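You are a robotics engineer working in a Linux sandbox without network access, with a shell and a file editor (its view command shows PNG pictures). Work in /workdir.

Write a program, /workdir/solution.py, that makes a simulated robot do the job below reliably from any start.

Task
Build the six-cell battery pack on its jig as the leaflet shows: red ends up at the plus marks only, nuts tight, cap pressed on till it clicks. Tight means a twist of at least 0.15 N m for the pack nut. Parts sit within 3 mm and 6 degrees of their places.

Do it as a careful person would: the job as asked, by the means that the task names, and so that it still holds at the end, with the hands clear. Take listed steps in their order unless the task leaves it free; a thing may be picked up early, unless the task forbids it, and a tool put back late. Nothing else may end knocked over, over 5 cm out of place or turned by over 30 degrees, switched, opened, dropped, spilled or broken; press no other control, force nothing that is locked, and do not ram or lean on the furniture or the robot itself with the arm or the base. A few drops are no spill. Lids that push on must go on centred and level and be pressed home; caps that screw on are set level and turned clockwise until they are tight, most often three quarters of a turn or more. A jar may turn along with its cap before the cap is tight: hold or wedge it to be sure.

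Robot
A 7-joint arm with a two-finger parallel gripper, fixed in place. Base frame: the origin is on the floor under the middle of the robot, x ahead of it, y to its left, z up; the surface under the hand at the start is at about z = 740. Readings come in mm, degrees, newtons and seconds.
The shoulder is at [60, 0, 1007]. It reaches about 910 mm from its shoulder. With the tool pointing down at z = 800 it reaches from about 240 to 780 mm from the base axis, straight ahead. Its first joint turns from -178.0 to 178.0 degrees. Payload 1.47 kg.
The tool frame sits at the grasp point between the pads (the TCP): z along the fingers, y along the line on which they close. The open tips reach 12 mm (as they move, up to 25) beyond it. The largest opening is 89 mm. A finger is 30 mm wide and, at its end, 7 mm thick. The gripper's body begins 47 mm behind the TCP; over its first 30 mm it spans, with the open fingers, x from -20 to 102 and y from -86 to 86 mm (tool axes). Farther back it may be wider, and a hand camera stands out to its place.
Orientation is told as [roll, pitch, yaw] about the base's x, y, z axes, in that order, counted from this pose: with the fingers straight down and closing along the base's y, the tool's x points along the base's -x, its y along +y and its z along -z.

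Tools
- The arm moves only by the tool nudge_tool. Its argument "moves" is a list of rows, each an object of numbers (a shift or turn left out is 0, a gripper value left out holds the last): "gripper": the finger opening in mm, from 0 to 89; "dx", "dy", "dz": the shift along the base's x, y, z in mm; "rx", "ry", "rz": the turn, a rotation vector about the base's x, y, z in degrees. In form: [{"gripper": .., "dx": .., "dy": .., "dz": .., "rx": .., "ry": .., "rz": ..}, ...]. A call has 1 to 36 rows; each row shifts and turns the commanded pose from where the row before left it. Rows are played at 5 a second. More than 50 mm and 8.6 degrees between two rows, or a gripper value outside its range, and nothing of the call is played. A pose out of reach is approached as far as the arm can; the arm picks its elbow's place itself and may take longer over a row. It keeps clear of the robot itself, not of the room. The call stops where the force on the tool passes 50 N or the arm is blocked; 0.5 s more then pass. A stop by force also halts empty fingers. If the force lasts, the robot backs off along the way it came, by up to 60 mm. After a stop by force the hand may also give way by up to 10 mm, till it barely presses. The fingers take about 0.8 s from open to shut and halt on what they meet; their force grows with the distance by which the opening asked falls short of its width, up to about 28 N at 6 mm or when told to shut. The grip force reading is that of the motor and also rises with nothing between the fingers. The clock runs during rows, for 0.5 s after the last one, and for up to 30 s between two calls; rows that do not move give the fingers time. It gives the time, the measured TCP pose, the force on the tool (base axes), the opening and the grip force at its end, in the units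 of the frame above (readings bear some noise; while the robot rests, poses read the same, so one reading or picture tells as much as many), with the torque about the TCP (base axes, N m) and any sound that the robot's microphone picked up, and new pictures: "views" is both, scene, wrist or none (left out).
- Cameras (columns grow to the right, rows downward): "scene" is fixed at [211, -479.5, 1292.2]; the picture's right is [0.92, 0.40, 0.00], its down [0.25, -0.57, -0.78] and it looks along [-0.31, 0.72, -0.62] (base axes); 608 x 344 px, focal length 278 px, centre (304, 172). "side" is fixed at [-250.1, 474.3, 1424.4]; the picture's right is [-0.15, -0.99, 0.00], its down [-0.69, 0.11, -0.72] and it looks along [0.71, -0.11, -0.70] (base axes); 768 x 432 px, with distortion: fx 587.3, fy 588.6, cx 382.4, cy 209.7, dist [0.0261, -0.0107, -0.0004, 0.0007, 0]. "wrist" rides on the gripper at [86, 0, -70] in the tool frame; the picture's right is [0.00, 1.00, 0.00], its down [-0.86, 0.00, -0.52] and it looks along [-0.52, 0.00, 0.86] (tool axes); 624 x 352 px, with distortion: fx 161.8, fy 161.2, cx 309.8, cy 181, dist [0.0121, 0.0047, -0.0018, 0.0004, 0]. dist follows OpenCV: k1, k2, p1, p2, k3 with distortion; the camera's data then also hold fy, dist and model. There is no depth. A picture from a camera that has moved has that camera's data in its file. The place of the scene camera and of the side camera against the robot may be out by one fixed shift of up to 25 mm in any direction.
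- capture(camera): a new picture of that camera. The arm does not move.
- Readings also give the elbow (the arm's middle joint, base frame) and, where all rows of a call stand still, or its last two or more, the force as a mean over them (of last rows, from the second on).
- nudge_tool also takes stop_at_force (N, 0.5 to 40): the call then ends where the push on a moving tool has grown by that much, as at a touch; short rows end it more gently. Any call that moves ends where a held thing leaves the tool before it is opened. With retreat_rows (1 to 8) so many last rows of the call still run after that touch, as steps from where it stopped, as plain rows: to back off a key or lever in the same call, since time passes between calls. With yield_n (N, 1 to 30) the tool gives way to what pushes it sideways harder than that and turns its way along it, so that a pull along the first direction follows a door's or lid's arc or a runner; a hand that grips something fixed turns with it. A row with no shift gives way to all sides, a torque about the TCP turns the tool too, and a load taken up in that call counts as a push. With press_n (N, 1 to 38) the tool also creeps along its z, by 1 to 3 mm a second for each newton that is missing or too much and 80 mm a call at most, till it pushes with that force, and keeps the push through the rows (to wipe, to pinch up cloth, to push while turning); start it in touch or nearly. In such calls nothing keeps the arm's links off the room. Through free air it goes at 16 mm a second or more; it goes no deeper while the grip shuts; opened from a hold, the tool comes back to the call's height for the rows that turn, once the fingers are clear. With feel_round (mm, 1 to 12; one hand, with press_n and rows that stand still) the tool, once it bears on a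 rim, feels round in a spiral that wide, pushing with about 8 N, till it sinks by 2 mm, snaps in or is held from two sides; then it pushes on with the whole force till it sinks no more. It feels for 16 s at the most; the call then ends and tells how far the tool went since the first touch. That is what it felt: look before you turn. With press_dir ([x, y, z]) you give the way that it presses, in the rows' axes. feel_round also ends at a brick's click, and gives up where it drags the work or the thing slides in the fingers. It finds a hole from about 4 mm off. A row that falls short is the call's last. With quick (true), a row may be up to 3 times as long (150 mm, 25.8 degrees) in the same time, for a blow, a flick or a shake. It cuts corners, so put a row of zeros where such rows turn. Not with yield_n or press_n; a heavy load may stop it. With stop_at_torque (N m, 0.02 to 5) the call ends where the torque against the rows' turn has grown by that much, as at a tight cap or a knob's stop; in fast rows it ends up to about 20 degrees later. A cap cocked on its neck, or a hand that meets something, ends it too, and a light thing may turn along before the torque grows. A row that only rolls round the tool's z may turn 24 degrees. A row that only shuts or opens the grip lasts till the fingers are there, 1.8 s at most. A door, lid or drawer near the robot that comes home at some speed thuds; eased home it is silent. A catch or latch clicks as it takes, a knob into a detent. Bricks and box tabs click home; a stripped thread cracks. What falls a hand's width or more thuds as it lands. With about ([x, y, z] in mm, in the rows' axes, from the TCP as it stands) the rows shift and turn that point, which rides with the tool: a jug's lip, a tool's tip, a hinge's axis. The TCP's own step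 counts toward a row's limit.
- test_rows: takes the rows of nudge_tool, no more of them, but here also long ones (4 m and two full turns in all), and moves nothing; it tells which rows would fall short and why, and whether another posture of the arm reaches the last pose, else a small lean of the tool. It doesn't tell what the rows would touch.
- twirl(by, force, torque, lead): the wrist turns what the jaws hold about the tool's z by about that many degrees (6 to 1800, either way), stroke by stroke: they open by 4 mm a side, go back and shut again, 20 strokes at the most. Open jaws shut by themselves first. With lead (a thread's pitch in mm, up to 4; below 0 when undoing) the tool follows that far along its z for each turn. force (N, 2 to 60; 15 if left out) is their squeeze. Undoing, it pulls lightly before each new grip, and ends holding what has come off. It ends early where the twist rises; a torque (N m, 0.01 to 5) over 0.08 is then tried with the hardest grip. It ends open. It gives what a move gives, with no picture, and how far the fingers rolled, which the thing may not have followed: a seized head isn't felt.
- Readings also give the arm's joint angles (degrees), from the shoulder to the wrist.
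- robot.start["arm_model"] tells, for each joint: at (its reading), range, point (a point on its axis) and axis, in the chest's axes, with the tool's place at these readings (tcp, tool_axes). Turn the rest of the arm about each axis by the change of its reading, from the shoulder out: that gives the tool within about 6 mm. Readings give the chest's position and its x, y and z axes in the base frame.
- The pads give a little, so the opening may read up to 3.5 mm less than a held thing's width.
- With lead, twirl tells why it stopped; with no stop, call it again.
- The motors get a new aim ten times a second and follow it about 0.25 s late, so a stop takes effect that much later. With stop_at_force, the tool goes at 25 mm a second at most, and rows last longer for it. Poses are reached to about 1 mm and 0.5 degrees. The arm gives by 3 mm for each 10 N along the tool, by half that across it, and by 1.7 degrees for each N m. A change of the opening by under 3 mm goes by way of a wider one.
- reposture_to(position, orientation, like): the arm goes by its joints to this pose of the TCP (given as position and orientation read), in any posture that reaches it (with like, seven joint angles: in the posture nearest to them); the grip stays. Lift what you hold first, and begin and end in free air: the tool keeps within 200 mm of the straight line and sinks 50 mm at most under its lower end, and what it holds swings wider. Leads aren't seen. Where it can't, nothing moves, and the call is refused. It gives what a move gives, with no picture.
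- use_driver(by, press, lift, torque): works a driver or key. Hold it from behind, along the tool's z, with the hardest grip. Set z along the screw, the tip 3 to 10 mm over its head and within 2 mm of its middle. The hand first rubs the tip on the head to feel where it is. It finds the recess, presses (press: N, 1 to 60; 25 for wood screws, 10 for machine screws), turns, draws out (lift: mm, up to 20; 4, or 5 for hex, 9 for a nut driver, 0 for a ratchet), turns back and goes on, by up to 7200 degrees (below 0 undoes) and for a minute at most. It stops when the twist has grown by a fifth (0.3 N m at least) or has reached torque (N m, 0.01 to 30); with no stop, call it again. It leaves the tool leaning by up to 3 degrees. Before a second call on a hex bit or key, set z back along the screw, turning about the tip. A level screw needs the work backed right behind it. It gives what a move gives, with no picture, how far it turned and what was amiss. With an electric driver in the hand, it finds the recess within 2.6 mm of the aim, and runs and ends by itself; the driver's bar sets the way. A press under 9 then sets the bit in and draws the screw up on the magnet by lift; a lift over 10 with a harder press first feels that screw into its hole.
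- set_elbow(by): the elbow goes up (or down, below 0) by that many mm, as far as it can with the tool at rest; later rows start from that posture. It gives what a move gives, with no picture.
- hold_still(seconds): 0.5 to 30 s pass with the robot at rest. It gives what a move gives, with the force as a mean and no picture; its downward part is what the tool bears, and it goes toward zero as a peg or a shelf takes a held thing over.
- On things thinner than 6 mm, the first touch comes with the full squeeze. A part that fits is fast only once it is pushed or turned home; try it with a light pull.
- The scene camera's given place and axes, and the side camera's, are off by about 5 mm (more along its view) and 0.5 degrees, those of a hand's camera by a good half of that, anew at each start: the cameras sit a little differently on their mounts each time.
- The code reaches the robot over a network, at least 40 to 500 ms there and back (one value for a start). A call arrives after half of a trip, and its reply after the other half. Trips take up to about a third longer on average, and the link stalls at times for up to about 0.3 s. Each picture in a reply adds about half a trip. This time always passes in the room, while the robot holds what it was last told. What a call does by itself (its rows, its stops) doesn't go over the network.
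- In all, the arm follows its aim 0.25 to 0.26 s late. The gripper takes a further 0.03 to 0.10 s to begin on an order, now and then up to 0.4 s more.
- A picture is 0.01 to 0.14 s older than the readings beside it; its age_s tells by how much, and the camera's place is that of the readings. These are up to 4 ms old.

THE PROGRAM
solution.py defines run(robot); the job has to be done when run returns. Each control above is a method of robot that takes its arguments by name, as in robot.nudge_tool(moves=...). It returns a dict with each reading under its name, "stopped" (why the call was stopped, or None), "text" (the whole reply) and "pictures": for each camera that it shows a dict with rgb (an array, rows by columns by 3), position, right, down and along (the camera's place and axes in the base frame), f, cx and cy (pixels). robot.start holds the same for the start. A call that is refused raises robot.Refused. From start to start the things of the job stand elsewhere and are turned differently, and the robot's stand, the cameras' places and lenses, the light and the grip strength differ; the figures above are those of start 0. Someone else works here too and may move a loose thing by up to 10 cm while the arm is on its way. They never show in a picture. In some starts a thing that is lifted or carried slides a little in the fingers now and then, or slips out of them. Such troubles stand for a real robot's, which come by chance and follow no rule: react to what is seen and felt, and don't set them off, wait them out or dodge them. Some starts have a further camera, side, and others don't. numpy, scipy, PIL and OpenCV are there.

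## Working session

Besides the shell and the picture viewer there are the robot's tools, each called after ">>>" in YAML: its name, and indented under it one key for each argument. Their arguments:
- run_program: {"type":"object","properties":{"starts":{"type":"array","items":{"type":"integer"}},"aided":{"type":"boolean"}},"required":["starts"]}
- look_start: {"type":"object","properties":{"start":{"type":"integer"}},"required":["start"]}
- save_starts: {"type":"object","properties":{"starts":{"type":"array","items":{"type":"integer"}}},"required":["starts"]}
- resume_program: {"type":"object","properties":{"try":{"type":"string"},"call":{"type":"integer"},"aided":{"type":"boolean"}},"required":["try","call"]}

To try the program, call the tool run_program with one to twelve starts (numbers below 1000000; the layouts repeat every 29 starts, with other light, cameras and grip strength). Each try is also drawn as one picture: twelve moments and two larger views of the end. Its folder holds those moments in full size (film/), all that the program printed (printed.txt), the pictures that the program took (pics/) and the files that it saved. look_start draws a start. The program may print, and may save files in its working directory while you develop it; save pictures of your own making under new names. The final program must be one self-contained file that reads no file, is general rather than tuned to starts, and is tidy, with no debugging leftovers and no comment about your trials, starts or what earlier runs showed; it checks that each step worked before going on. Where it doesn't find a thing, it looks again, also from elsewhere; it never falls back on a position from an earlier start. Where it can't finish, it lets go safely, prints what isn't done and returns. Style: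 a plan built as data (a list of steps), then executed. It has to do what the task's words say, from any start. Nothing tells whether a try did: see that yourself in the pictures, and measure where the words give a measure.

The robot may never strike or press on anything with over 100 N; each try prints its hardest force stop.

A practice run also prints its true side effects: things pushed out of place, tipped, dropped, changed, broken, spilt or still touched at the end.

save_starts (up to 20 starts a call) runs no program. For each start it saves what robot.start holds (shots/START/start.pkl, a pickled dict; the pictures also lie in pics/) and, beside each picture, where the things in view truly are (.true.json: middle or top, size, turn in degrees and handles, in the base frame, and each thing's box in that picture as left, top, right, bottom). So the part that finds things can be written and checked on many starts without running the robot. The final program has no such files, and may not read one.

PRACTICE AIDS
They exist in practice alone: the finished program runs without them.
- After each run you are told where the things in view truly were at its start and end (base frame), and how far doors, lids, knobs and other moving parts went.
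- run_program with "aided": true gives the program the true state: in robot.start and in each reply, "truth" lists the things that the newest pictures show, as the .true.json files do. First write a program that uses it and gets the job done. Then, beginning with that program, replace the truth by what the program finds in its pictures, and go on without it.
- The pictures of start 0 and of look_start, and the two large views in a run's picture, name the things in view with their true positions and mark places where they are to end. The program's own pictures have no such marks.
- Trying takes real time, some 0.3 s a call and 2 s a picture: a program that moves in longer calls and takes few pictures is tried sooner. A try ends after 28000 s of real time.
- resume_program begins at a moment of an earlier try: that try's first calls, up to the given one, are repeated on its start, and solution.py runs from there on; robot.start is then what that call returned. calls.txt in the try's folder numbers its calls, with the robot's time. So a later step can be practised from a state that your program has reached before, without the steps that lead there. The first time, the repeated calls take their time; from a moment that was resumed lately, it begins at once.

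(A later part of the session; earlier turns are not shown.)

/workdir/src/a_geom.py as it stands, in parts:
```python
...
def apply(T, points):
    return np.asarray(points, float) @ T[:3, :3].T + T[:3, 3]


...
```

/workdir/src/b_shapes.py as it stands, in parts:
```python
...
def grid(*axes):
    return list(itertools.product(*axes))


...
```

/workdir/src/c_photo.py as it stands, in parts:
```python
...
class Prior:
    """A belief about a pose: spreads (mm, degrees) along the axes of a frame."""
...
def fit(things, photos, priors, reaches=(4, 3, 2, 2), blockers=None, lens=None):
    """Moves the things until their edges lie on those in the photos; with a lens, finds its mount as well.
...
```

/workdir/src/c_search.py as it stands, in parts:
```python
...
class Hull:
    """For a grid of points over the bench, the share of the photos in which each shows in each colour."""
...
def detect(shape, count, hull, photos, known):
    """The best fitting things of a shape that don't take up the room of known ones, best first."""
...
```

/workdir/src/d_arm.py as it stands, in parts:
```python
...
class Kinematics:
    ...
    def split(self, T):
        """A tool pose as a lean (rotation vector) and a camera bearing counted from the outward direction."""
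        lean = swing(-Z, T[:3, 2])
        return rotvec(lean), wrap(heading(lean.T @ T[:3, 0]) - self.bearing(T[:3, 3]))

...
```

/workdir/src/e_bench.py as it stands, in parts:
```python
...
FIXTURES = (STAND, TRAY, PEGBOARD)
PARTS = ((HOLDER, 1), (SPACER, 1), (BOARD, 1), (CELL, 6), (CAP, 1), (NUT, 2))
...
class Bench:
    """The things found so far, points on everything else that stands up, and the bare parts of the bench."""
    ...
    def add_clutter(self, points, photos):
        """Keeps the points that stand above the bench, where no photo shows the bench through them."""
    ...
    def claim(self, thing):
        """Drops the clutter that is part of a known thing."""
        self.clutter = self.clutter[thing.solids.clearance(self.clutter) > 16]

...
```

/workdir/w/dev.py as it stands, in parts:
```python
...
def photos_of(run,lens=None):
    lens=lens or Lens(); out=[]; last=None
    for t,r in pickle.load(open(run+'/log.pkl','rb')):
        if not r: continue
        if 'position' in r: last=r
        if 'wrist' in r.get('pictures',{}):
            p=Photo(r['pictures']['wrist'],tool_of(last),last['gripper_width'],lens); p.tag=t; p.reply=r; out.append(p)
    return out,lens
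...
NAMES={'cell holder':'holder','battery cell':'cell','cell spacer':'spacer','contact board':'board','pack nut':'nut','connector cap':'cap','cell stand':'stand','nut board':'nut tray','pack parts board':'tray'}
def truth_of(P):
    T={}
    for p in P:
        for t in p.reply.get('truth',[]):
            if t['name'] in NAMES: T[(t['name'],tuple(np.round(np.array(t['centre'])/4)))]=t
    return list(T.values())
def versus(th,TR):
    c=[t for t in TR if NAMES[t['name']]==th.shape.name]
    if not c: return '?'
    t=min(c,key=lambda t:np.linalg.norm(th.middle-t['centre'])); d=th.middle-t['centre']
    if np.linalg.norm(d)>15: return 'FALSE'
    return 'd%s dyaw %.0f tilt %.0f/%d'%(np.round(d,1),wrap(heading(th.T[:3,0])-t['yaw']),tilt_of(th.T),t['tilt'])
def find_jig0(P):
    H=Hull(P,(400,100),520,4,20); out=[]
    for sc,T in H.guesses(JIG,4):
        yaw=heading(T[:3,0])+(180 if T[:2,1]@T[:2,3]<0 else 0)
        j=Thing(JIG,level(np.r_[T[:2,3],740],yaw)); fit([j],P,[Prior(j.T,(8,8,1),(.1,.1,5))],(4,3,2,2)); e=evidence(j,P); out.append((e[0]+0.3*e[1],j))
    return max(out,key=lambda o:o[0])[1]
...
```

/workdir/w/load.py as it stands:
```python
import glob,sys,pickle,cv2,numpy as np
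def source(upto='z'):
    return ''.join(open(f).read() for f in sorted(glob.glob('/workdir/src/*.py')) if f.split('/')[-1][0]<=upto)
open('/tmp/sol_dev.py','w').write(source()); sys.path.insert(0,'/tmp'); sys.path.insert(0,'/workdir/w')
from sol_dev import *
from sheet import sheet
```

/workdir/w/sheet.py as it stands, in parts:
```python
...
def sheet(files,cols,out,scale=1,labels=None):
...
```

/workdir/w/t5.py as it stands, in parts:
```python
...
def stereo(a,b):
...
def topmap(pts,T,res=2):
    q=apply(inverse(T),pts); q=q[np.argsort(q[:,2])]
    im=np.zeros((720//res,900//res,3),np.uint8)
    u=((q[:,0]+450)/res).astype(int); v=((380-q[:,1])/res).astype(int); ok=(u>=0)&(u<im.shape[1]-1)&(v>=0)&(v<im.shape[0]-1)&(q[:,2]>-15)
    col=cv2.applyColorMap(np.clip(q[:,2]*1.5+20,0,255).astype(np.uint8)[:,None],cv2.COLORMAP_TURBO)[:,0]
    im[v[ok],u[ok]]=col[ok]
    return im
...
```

>>> run_program:
  starts: [0,1,3,7,8,9,10,11,12,14]
  aided: true

```text
start 0: the program ran to its end; ended at 36 s after 26 calls; force stops 0; side effects: none; picture: runs/017_start0/film.png
truly, at the start (base frame, mm): cell holder middle [413.0, 462.0, 783.0], turned 134.0 degrees; battery cell middle [136.0, 498.0, 780.0], turned -45.0 degrees; battery cell middle [173.0, 461.0, 780.0], turned -45.0 degrees; battery cell middle [231.0, 642.0, 775.0], turned -150.0 degrees; battery cell middle [209.0, 498.0, 780.0], turned -45.0 degrees; battery cell middle [341.0, 594.0, 775.0], turned 63.0 degrees; battery cell middle [246.0, 535.0, 780.0], turned -45.0 degrees; cell spacer middle [254.0, 302.0, 760.0], turned -47.0 degrees; contact board middle [209.0, 259.0, 763.0], turned -47.0 degrees; pack nut middle [423.0, 276.0, 747.0], turned -124.0 degrees; pack nut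 middle [545.0, 406.0, 746.0], turned -143.0 degrees; connector cap middle [425.0, 131.0, 748.0], turned -177.0 degrees; red motor arm middle [493.0, 44.0, 770.0], turned -45.0 degrees; yellow motor arm middle [539.0, 90.0, 770.0], turned -45.0 degrees; nut board middle [454.0, 253.0, 747.0], turned -45.0 degrees; yellow propeller middle [593.0, 143.0, 750.0], turned -47.0 degrees
truly, at the end (base frame, mm): cell holder middle [413.0, 462.0, 783.0], turned 134.0 degrees; battery cell middle [136.0, 498.0, 780.0], turned -45.0 degrees; battery cell middle [173.0, 461.0, 780.0], turned -45.0 degrees; battery cell middle [231.0, 642.0, 775.0], turned -150.0 degrees; battery cell middle [209.0, 498.0, 780.0], turned -45.0 degrees; battery cell middle [341.0, 594.0, 775.0], turned 63.0 degrees; battery cell middle [246.0, 535.0, 780.0], turned -45.0 degrees; cell spacer middle [254.0, 302.0, 760.0], turned -47.0 degrees; contact board middle [209.0, 259.0, 763.0], turned -47.0 degrees; pack nut middle [423.0, 276.0, 747.0], turned -124.0 degrees; pack nut middle [545.0, 406.0, 746.0], turned -143.0 degrees; connector cap middle [425.0, 131.0, 748.0], turned -177.0 degrees; nut board middle [454.0, 253.0, 747.0], turned -45.0 degrees; pack parts board middle [231.0, 280.0, 747.0], turned -47.0 degrees; yellow propeller middle [593.0, 143.0, 750.0], turned -47.0 degrees; yellow motor arm middle [539.0, 90.0, 770.0], turned -45.0 degrees

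start 1: the program ran to its end; ended at 40 s after 26 calls; force stops 0; side effects: none; picture: runs/017_start1/film.png
truly, at the start (base frame, mm): cell holder middle [408.0, 582.0, 783.0], turned -50.0 degrees; battery cell middle [242.0, 462.0, 780.0], turned -45.0 degrees; battery cell middle [279.0, 426.0, 780.0], turned -45.0 degrees; battery cell middle [214.0, 414.0, 775.0], turned 79.0 degrees; battery cell middle [315.0, 462.0, 780.0], turned -45.0 degrees; battery cell middle [263.0, 588.0, 775.0], turned -39.0 degrees; battery cell middle [352.0, 499.0, 780.0], turned -45.0 degrees; cell spacer middle [352.0, 289.0, 760.0], turned -50.0 degrees; contact board middle [385.0, 335.0, 748.0], turned -52.0 degrees; pack nut middle [543.0, 287.0, 748.0], turned 80.0 degrees; pack nut middle [658.0, 385.0, 746.0], turned 113.0 degrees; connector cap middle [476.0, 136.0, 748.0], turned 138.0 degrees; red motor arm middle [599.0, 9.0, 770.0], turned -45.0 degrees; yellow motor arm middle [645.0, 55.0, 770.0], turned -45.0 degrees; nut board middle [560.0, 218.0, 747.0], turned -45.0 degrees; yellow propeller middle [699.0, 107.0, 750.0], turned -47.0 degrees
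truly, at the end (base frame, mm): cell holder middle [408.0, 582.0, 783.0], turned -50.0 degrees; battery cell middle [242.0, 462.0, 780.0], turned -45.0 degrees; battery cell middle [279.0, 426.0, 780.0], turned -45.0 degrees; battery cell middle [214.0, 414.0, 775.0], turned 79.0 degrees; battery cell middle [315.0, 462.0, 780.0], turned -45.0 degrees; battery cell middle [263.0, 588.0, 775.0], turned -39.0 degrees; battery cell middle [352.0, 499.0, 780.0], turned -45.0 degrees; cell spacer middle [352.0, 289.0, 760.0], turned -50.0 degrees; contact board middle [385.0, 335.0, 748.0], turned -52.0 degrees; pack nut middle [543.0, 287.0, 748.0], turned 80.0 degrees; pack nut middle [658.0, 385.0, 746.0], turned 113.0 degrees; connector cap middle [476.0, 136.0, 748.0], turned 138.0 degrees; nut board middle [560.0, 218.0, 747.0], turned -45.0 degrees; pack parts board middle [328.0, 269.0, 747.0], turned -50.0 degrees; yellow propeller middle [699.0, 107.0, 750.0], turned -47.0 degrees; yellow motor arm middle [645.0, 55.0, 770.0], turned -45.0 degrees

start 3: the program ran to its end; ended at 30 s after 26 calls; force stops 0; side effects: none; picture: runs/017_start3/film.png
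truly, at the start (base frame, mm): cell holder middle [622.0, 397.0, 783.0], turned -51.0 degrees; battery cell middle [242.0, 462.0, 780.0], turned -45.0 degrees; battery cell middle [248.0, 409.0, 775.0], turned 10.0 degrees; battery cell middle [242.0, 570.0, 775.0], turned 177.0 degrees; battery cell middle [315.0, 462.0, 780.0], turned -45.0 degrees; battery cell middle [382.0, 600.0, 775.0], turned 161.0 degrees; battery cell middle [352.0, 499.0, 780.0], turned -45.0 degrees; cell spacer middle [375.0, 291.0, 760.0], turned -45.0 degrees; contact board middle [420.0, 128.0, 748.0], turned -21.0 degrees; pack nut middle [560.0, 218.0, 752.0], turned -45.0 degrees; pack nut middle [576.0, 257.0, 752.0], turned 134.0 degrees; connector cap middle [500.0, 241.0, 748.0], turned 107.0 degrees; pack parts board middle [354.0, 269.0, 747.0], turned -45.0 degrees; cell stand middle [297.0, 481.0, 750.0], turned -45.0 degrees; black plug middle [159.0, 598.0, 747.0], turned -45.0 degrees
truly, at the end (base frame, mm): cell holder middle [622.0, 397.0, 783.0], turned -51.0 degrees; battery cell middle [242.0, 462.0, 780.0], turned -45.0 degrees; battery cell middle [248.0, 409.0, 775.0], turned 10.0 degrees; battery cell middle [242.0, 570.0, 775.0], turned 177.0 degrees; battery cell middle [315.0, 462.0, 780.0], turned -45.0 degrees; battery cell middle [382.0, 600.0, 775.0], turned 161.0 degrees; battery cell middle [352.0, 499.0, 780.0], turned -45.0 degrees; cell spacer middle [375.0, 291.0, 760.0], turned -45.0 degrees; contact board middle [420.0, 128.0, 748.0], turned -21.0 degrees; pack nut middle [560.0, 218.0, 752.0], turned -45.0 degrees; pack nut middle [576.0, 257.0, 752.0], turned 134.0 degrees; connector cap middle [500.0, 241.0, 748.0], turned 107.0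 degrees; nut board middle [560.0, 218.0, 747.0], turned -45.0 degrees; pack parts board middle [354.0, 269.0, 747.0], turned -45.0 degrees; yellow propeller middle [699.0, 107.0, 750.0], turned -47.0 degrees; yellow motor arm middle [645.0, 55.0, 770.0], turned -45.0 degrees

start 7: the program ran to its end; ended at 37 s after 26 calls; force stops 0; side effects: none; picture: runs/017_start7/film.png
truly, at the start (base frame, mm): cell holder middle [503.0, 440.0, 783.0], turned -52.0 degrees; battery cell middle [275.0, 404.0, 780.0], turned -40.0 degrees; battery cell middle [388.0, 357.0, 775.0], turned -105.0 degrees; battery cell middle [265.0, 479.0, 775.0], turned -1.0 degrees; battery cell middle [348.0, 411.0, 780.0], turned -40.0 degrees; battery cell middle [432.0, 548.0, 775.0], turned -25.0 degrees; battery cell middle [382.0, 451.0, 780.0], turned -40.0 degrees; cell spacer middle [402.0, 244.0, 760.0], turned -41.0 degrees; contact board middle [361.0, 197.0, 763.0], turned -41.0 degrees; pack nut middle [697.0, 291.0, 746.0], turned 18.0 degrees; pack nut middle [635.0, 297.0, 746.0], turned 63.0 degrees; connector cap middle [580.0, 81.0, 748.0], turned 72.0 degrees; pack parts board middle [382.0, 220.0, 747.0], turned -41.0 degrees; nut board middle [595.0, 182.0, 747.0], turned -45.0 degrees; red motor arm middle [635.0, -27.0, 770.0], turned -45.0 degrees; yellow motor arm middle [681.0, 19.0, 770.0], turned -45.0 degrees
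truly, at the end (base frame, mm): cell holder middle [503.0, 440.0, 783.0], turned -52.0 degrees; battery cell middle [275.0, 404.0, 780.0], turned -40.0 degrees; battery cell middle [388.0, 357.0, 775.0], turned -105.0 degrees; battery cell middle [265.0, 479.0, 775.0], turned -1.0 degrees; battery cell middle [348.0, 411.0, 780.0], turned -40.0 degrees; battery cell middle [432.0, 548.0, 775.0], turned -25.0 degrees; battery cell middle [382.0, 451.0, 780.0], turned -40.0 degrees; cell spacer middle [402.0, 244.0, 760.0], turned -41.0 degrees; contact board middle [361.0, 197.0, 763.0], turned -41.0 degrees; pack nut middle [697.0, 291.0, 746.0], turned 18.0 degrees; pack nut middle [635.0, 297.0, 746.0], turned 63.0 degrees; connector cap middle [580.0, 81.0, 748.0], turned 72.0 degrees; nut board middle [595.0, 182.0, 747.0], turned -45.0 degrees; pack parts board middle [382.0, 220.0, 747.0], turned -41.0 degrees; yellow propeller middle [734.0, 72.0, 750.0], turned -47.0 degrees; yellow motor arm middle [681.0, 19.0, 770.0], turned -45.0 degrees

start 8: the program ran to its end; ended at 35 s after 26 calls; force stops 0; side effects: none; picture: runs/017_start8/film.png
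truly, at the start (base frame, mm): cell holder middle [498.0, 592.0, 783.0], turned 134.0 degrees; battery cell middle [132.0, 521.0, 780.0], turned -41.0 degrees; battery cell middle [171.0, 487.0, 780.0], turned -41.0 degrees; battery cell middle [163.0, 668.0, 775.0], turned -59.0 degrees; battery cell middle [205.0, 526.0, 780.0], turned -41.0 degrees; battery cell middle [368.0, 759.0, 775.0], turned -139.0 degrees; battery cell middle [239.0, 565.0, 780.0], turned -41.0 degrees; cell spacer middle [313.0, 381.0, 760.0], turned -44.0 degrees; contact board middle [241.0, 353.0, 760.0], turned 143.0 degrees; pack nut middle [403.0, 386.0, 746.0], turned -153.0 degrees; pack nut middle [555.0, 432.0, 746.0], turned 86.0 degrees; connector cap middle [485.0, 195.0, 748.0], turned 173.0 degrees; pack parts board middle [292.0, 359.0, 747.0], turned -44.0 degrees; nut board middle [525.0, 324.0, 747.0], turned -45.0 degrees; cell stand middle [186.0, 543.0, 750.0], turned -41.0 degrees; red motor arm middle [564.0, 115.0, 770.0], turned -45.0 degrees
truly, at the end (base frame, mm): cell holder middle [498.0, 592.0, 783.0], turned 134.0 degrees; battery cell middle [132.0, 521.0, 780.0], turned -41.0 degrees; battery cell middle [171.0, 487.0, 780.0], turned -41.0 degrees; battery cell middle [163.0, 668.0, 775.0], turned -59.0 degrees; battery cell middle [205.0, 526.0, 780.0], turned -41.0 degrees; battery cell middle [368.0, 759.0, 775.0], turned -139.0 degrees; battery cell middle [239.0, 565.0, 780.0], turned -41.0 degrees; cell spacer middle [313.0, 381.0, 760.0], turned -44.0 degrees; contact board middle [241.0, 353.0, 760.0], turned 143.0 degrees; pack nut middle [403.0, 386.0, 746.0], turned -153.0 degrees; pack nut middle [555.0, 432.0, 746.0], turned 86.0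 degrees; connector cap middle [485.0, 195.0, 748.0], turned 173.0 degrees; nut board middle [525.0, 324.0, 747.0], turned -45.0 degrees; pack parts board middle [292.0, 359.0, 747.0], turned -44.0 degrees; yellow propeller middle [663.0, 214.0, 750.0], turned -47.0 degrees; yellow motor arm middle [610.0, 161.0, 770.0], turned -45.0 degrees

start 9: the program ran to its end; ended at 36 s after 26 calls; force stops 0; side effects: none; picture: runs/017_start9/film.png
truly, at the start (base frame, mm): cell holder middle [544.0, -29.0, 783.0], turned 80.0 degrees; battery cell middle [369.0, 159.0, 780.0], turned -101.0 degrees; battery cell middle [359.0, 108.0, 780.0], turned -101.0 degrees; battery cell middle [438.0, 255.0, 775.0], turned 85.0 degrees; battery cell middle [410.0, 98.0, 780.0], turned -101.0 degrees; battery cell middle [659.0, 155.0, 775.0], turned 75.0 degrees; battery cell middle [461.0, 88.0, 780.0], turned -101.0 degrees; cell spacer middle [303.0, -78.0, 760.0], turned -86.0 degrees; contact board middle [238.0, 54.0, 759.0], turned 100.0 degrees; pack nut middle [423.0, -284.0, 746.0], turned 34.0 degrees; pack nut middle [429.0, -197.0, 746.0], turned 86.0 degrees; connector cap middle [279.0, -280.0, 748.0], turned 179.0 degrees; yellow motor arm middle [345.0, -418.0, 770.0], turned -90.0 degrees; red motor arm middle [280.0, -418.0, 770.0], turned -90.0 degrees; nut board middle [400.0, -242.0, 747.0], turned -90.0 degrees; yellow propeller middle [420.0, -418.0, 750.0], turned -92.0 degrees
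truly, at the end (base frame, mm): cell holder middle [544.0, -29.0, 783.0], turned 80.0 degrees; battery cell middle [369.0, 159.0, 780.0], turned -101.0 degrees; battery cell middle [359.0, 108.0, 780.0], turned -101.0 degrees; battery cell middle [438.0, 255.0, 775.0], turned 85.0 degrees; battery cell middle [410.0, 98.0, 780.0], turned -101.0 degrees; battery cell middle [659.0, 155.0, 775.0], turned 75.0 degrees; battery cell middle [461.0, 88.0, 780.0], turned -101.0 degrees; cell spacer middle [303.0, -78.0, 760.0], turned -86.0 degrees; contact board middle [238.0, 54.0, 759.0], turned 100.0 degrees; pack nut middle [423.0, -284.0, 746.0], turned 34.0 degrees; pack nut middle [429.0, -197.0, 746.0], turned 86.0 degrees; connector cap middle [279.0, -280.0, 748.0], turned 179.0 degrees; nut board middle [400.0, -242.0, 747.0], turned -90.0 degrees; pack parts board middle [272.0, -80.0, 747.0], turned -86.0 degrees; yellow propeller middle [420.0, -418.0, 750.0], turned -92.0 degrees; yellow motor arm middle [345.0, -418.0, 770.0], turned -90.0 degrees

start 10: the program ran to its end; ended at 40 s after 26 calls; force stops 0; side effects: none; picture: runs/017_start10/film.png
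truly, at the start (base frame, mm): cell holder middle [531.0, -146.0, 783.0], turned -93.0 degrees; battery cell middle [420.0, 48.0, 780.0], turned -95.0 degrees; battery cell middle [232.0, 30.0, 775.0], turned 13.0 degrees; battery cell middle [348.0, 147.0, 775.0], turned 176.0 degrees; battery cell middle [468.0, -8.0, 780.0], turned -95.0 degrees; battery cell middle [406.0, 102.0, 775.0], turned 94.0 degrees; battery cell middle [519.0, -12.0, 780.0], turned -95.0 degrees; cell spacer middle [303.0, -157.0, 760.0], turned -98.0 degrees; contact board middle [210.0, -101.0, 752.0], turned 82.0 degrees; pack nut middle [373.0, -232.0, 746.0], turned 44.0 degrees; pack nut middle [483.0, -272.0, 746.0], turned 81.0 degrees; connector cap middle [362.0, -292.0, 748.0], turned -115.0 degrees; battery pack leaflet middle [713.0, -281.0, 873.0], turned -76.0 degrees; nut board middle [400.0, -342.0, 747.0], turned -90.0 degrees; pack parts board middle [273.0, -153.0, 747.0], turned -98.0 degrees; cell stand middle [470.0, 18.0, 750.0], turned -95.0 degrees
truly, at the end (base frame, mm): cell holder middle [531.0, -146.0, 783.0], turned -93.0 degrees; battery cell middle [420.0, 48.0, 780.0], turned -95.0 degrees; battery cell middle [232.0, 30.0, 775.0], turned 13.0 degrees; battery cell middle [348.0, 147.0, 775.0], turned 176.0 degrees; battery cell middle [468.0, -8.0, 780.0], turned -95.0 degrees; battery cell middle [406.0, 102.0, 775.0], turned 94.0 degrees; battery cell middle [519.0, -12.0, 780.0], turned -95.0 degrees; cell spacer middle [303.0, -157.0, 760.0], turned -98.0 degrees; contact board middle [210.0, -101.0, 752.0], turned 82.0 degrees; pack nut middle [373.0, -232.0, 746.0], turned 44.0 degrees; pack nut middle [483.0, -272.0, 746.0], turned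 81.0 degrees; connector cap middle [362.0, -292.0, 748.0], turned -115.0 degrees; nut board middle [400.0, -342.0, 747.0], turned -90.0 degrees; pack parts board middle [273.0, -153.0, 747.0], turned -98.0 degrees; yellow propeller middle [420.0, -518.0, 750.0], turned -92.0 degrees; yellow motor arm middle [345.0, -518.0, 770.0], turned -90.0 degrees

start 11: the program ran to its end; ended at 45 s after 26 calls; force stops 0; side effects: none; picture: runs/017_start11/film.png
truly, at the start (base frame, mm): cell holder middle [569.0, 3.0, 783.0], turned 85.0 degrees; battery cell middle [379.0, 159.0, 780.0], turned -71.0 degrees; battery cell middle [323.0, 117.0, 775.0], turned 139.0 degrees; battery cell middle [428.0, 175.0, 780.0], turned -71.0 degrees; battery cell middle [445.0, 126.0, 780.0], turned -71.0 degrees; battery cell middle [477.0, 192.0, 780.0], turned -71.0 degrees; battery cell middle [494.0, 143.0, 780.0], turned -71.0 degrees; cell spacer middle [298.0, -85.0, 760.0], turned -87.0 degrees; contact board middle [230.0, -22.0, 762.0], turned 91.0 degrees; pack nut middle [496.0, -59.0, 746.0], turned 112.0 degrees; pack nut middle [426.0, -86.0, 754.0], turned -48.0 degrees; connector cap middle [360.0, -168.0, 748.0], turned -100.0 degrees; nut board middle [400.0, -242.0, 747.0], turned -90.0 degrees; yellow propeller middle [420.0, -418.0, 750.0], turned -92.0 degrees; red propeller middle [485.0, -418.0, 750.0], turned -84.0 degrees; yellow motor arm middle [345.0, -418.0, 770.0], turned -90.0 degrees
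truly, at the end (base frame, mm): cell holder middle [569.0, 3.0, 783.0], turned 85.0 degrees; battery cell middle [379.0, 159.0, 780.0], turned -71.0 degrees; battery cell middle [323.0, 117.0, 775.0], turned 139.0 degrees; battery cell middle [428.0, 175.0, 780.0], turned -71.0 degrees; battery cell middle [445.0, 126.0, 780.0], turned -71.0 degrees; battery cell middle [477.0, 192.0, 780.0], turned -71.0 degrees; battery cell middle [494.0, 143.0, 780.0], turned -71.0 degrees; cell spacer middle [298.0, -85.0, 760.0], turned -87.0 degrees; contact board middle [230.0, -22.0, 762.0], turned 91.0 degrees; pack nut middle [496.0, -59.0, 746.0], turned 112.0 degrees; pack nut middle [426.0, -86.0, 754.0], turned -48.0 degrees; connector cap middle [360.0, -168.0, 748.0], turned -100.0 degrees; nut board middle [400.0, -242.0, 747.0], turned -90.0 degrees; pack parts board middle [267.0, -86.0, 747.0], turned -87.0 degrees; yellow propeller middle [420.0, -418.0, 750.0], turned -92.0 degrees; yellow motor arm middle [345.0, -418.0, 770.0], turned -90.0 degrees

start 12: the program ran to its end; ended at 28 s after 26 calls; force stops 0; side effects: none; picture: runs/017_start12/film.png
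truly, at the start (base frame, mm): 
truly, at the end (base frame, mm):

start 14: the program ran to its end; ended at 32 s after 26 calls; force stops 0; side effects: none; picture: runs/017_start14/film.png
truly, at the start (base frame, mm): cell holder middle [428.0, 518.0, 783.0], turned -41.0 degrees; battery cell middle [170.0, 534.0, 780.0], turned -43.0 degrees; battery cell middle [127.0, 473.0, 775.0], turned -87.0 degrees; battery cell middle [71.0, 520.0, 775.0], turned -116.0 degrees; battery cell middle [244.0, 536.0, 780.0], turned -43.0 degrees; battery cell middle [279.0, 720.0, 775.0], turned -28.0 degrees; battery cell middle [279.0, 574.0, 780.0], turned -43.0 degrees; cell spacer middle [309.0, 360.0, 760.0], turned -48.0 degrees; contact board middle [263.0, 319.0, 763.0], turned -48.0 degrees; pack nut middle [341.0, 404.0, 752.0], turned 59.0 degrees; pack nut middle [546.0, 449.0, 746.0], turned -36.0 degrees; connector cap middle [427.0, 288.0, 748.0], turned -105.0 degrees; pack parts board middle [286.0, 339.0, 747.0], turned -48.0 degrees; cell stand middle [225.0, 554.0, 750.0], turned -43.0 degrees
truly, at the end (base frame, mm): cell holder middle [428.0, 518.0, 783.0], turned -41.0 degrees; battery cell middle [170.0, 534.0, 780.0], turned -43.0 degrees; battery cell middle [127.0, 473.0, 775.0], turned -87.0 degrees; battery cell middle [71.0, 520.0, 775.0], turned -116.0 degrees; battery cell middle [244.0, 536.0, 780.0], turned -43.0 degrees; battery cell middle [279.0, 720.0, 775.0], turned -28.0 degrees; battery cell middle [279.0, 574.0, 780.0], turned -43.0 degrees; cell spacer middle [309.0, 360.0, 760.0], turned -48.0 degrees; contact board middle [263.0, 319.0, 763.0], turned -48.0 degrees; pack nut middle [341.0, 404.0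, 752.0], turned 59.0 degrees; pack nut middle [546.0, 449.0, 746.0], turned -36.0 degrees; connector cap middle [427.0, 288.0, 748.0], turned -105.0 degrees; nut board middle [489.0, 288.0, 747.0], turned -45.0 degrees; pack parts board middle [286.0, 339.0, 747.0], turned -48.0 degrees; yellow propeller middle [628.0, 178.0, 750.0], turned -47.0 degrees; yellow motor arm middle [575.0, 125.0, 770.0], turned -45.0 degrees
```

```bash
cd /workdir/w && cat >> dev.py <<'E'
NAMES.update({'cell stand':'cell stand','pack parts board':'parts tray'})
E
cat > t6.py <<'E'
from dev import *
import time
from t5 import topmap
ims=[]
for run in sorted(glob.glob('../runs/017_*')):
    if len(sys.argv)>1 and run.split('start')[1] not in sys.argv[1:]: continue
    P,lens=photos_of(run); TR=truth_of(P); jig=find_jig0(P[-6:-2]); t=time.time(); P=P[-12:]
    fit([jig],P,[Prior(jig.T,(8,8,.3),(.1,.1,5))],(6,5,4,3,2,2),lens=lens)
    H=Hull(P,jig.T[:3,3],400,4); b=Bench(); b.things=[jig]; out=[]
    for i in (0,2,4,8,10): b.add_clutter(stereo(P[i],P[i+1]),P)
    for shape,n in [(f,1) for f in FIXTURES]+list(PARTS):
        f=detect(shape,n,H,P,b.things); b.things+=f[:n]
        out.append(shape.name[:7]+' '+' '.join('%.2f/%.2f%s'%(th.score,th.likeness,{'F':'F','?':'?'}.get(versus(th,TR)[0],'')) for th in f[max(0,n-2):n+1]))
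    for th in b.things: b.claim(th)
    print(run[8:],'%.0fs'%(time.time()-t),' | '.join(out))
    ims.append(topmap(np.concatenate([b.clutter+d for d in grid((-2,0,2),(-2,0,2),[0])]+[apply(th.T,th.shape.skin) for th in b.things]),jig.T,3))
    pickle.dump(([(th.shape.name,th.T) for th in b.things],lens.mount),open('/tmp/%s.pkl'%run[8:],'wb'))
sheet(ims,5,'a.png',1)
E
python3 t6.py
```

```text
017_start0 17s cell st 0.17/0.71F 0.14/0.55 | parts t 0.14/0.34F 0.06/0.69 | nut tra 0.72/0.97 0.42/0.60F | holder 0.76/0.79 0.19/0.51F | spacer 0.85/0.88 0.09/0.21F | board 0.74/1.43 0.11/0.45F | cell 0.61/0.77 0.50/0.90 0.27/0.79F | cap 0.60/0.78 0.47/0.54F | nut 0.81/1.68 0.86/1.20 0.38/0.88F
017_start1 16s cell st 0.25/0.64F 0.13/0.48 | parts t 0.33/0.58F 0.26/0.44F | nut tra 0.81/0.96 0.45/0.61F | holder 0.77/0.78 0.24/0.48F | spacer 0.91/0.92 0.19/0.21F | board 0.85/1.48 0.11/0.48F | cell 0.66/0.77 0.53/0.87 0.24/0.82F | cap 0.72/0.76 0.47/0.68F | nut 0.86/1.48 0.58/0.91 0.42/1.12F
017_start10 18s cell st 0.56/0.67 0.19/0.29F | parts t 0.33/0.40F 0.23/0.72F | nut tra 0.82/0.93 0.47/0.61F | holder 0.71/0.68 0.19/0.53F | spacer 0.82/0.85 | board 0.63/1.28 0.28/0.47F | cell 0.57/0.84 0.21/0.77F 0.18/0.61F | cap 0.70/0.71 0.09/0.43F | nut 0.92/1.69 0.83/1.63 0.34/1.10F
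017_start11 18s cell st 0.16/0.40F 0.12/0.47F | parts t 0.34/0.66F 0.28/0.51F | nut tra 0.79/0.92 0.19/0.53F | holder 0.71/0.75 0.12/0.54F | spacer 0.82/0.88 0.16/0.21F | board 0.66/1.40 0.24/0.45F | cell 0.57/0.61 0.23/0.77F 0.17/0.59F | cap 0.58/0.73 0.02/0.49F | nut 0.82/1.01 0.42/1.15F 0.30/1.06F
017_start12 17s cell st 0.27/0.44? 0.14/0.67? | parts t 0.48/0.32? 0.12/0.38? | nut tra 0.81/0.98? 0.38/0.58? | holder 0.77/0.80? 0.20/0.73? | spacer 0.89/0.90? | board 0.86/1.50? 0.05/0.48? | cell 0.53/0.91? 0.59/0.72? 0.23/0.73? | cap 0.60/0.75? 0.41/0.58? | nut 0.84/1.61? 0.39/1.04? 0.29/1.13?
017_start14 18s cell st 0.25/0.63F 0.13/0.61F | parts t 0.14/0.36F 0.07/0.28F | nut tra 0.79/0.96 0.25/0.32F | holder 0.69/0.78 0.09/0.45F | spacer 0.78/0.88 0.17/0.18F | board 0.78/1.47 0.03/0.50F | cell 0.60/0.85 0.21/0.56F 0.15/0.70F | cap 0.62/0.71 0.31/0.67F | nut 0.79/1.63 0.46/1.23F 0.48/1.13F
017_start3 20s cell st 0.23/0.43F 0.21/0.46F | parts t 0.38/0.26F 0.10/0.40F | nut tra 0.65/0.76 0.49/0.64F | holder 0.74/0.75 0.50/0.77 | spacer 0.81/0.90 0.19/0.20F | board 0.76/1.46 0.22/0.48F | cell 0.53/0.85 0.26/0.75F 0.20/0.76F | cap 0.71/0.75 0.46/0.63F | nut 0.84/1.66 0.81/1.67 0.37/1.21F
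017_start7 19s cell st 0.49/0.59 0.18/0.45F | parts t 0.08/0.31F 0.05/0.33F | nut tra 0.76/0.86 0.27/0.53F | holder 0.66/0.62 0.08/0.46F | spacer 0.70/0.86 0.14/0.24F | board 0.65/1.36 0.31/0.49F | cell 0.24/0.78F 0.11/0.46F 0.10/0.51F | cap 0.50/0.59F 0.40/0.75F | nut 0.82/1.58 0.88/1.21 0.45/1.17F
017_start8 17s cell st 0.26/0.65F 0.15/0.47F | parts t 0.19/0.28F 0.12/0.38F | nut tra 0.80/0.92 0.26/0.60F | holder 0.68/0.66 0.13/0.48F | spacer 0.72/0.83 0.11/0.26F | board 0.63/1.37 0.05/0.51F | cell 0.41/0.83 0.38/0.76 0.23/0.77F | cap 0.40/0.65F 0.42/0.55F | nut 0.82/1.60 0.82/1.33 0.47/1.26F
017_start9 18s cell st 0.16/0.50F 0.14/0.51F | parts t 0.31/0.41F 0.21/0.35F | nut tra 0.79/0.98 0.57/0.65F | holder 0.76/0.78 0.13/0.51F | spacer 0.88/0.89 0.11/0.19F | board 0.79/1.47 0.37/0.41F | cell 0.50/0.90 0.33/0.74 0.22/0.56F | cap 0.64/0.75 0.41/0.58F | nut 0.84/1.69 0.84/1.70 0.45/1.19F
```

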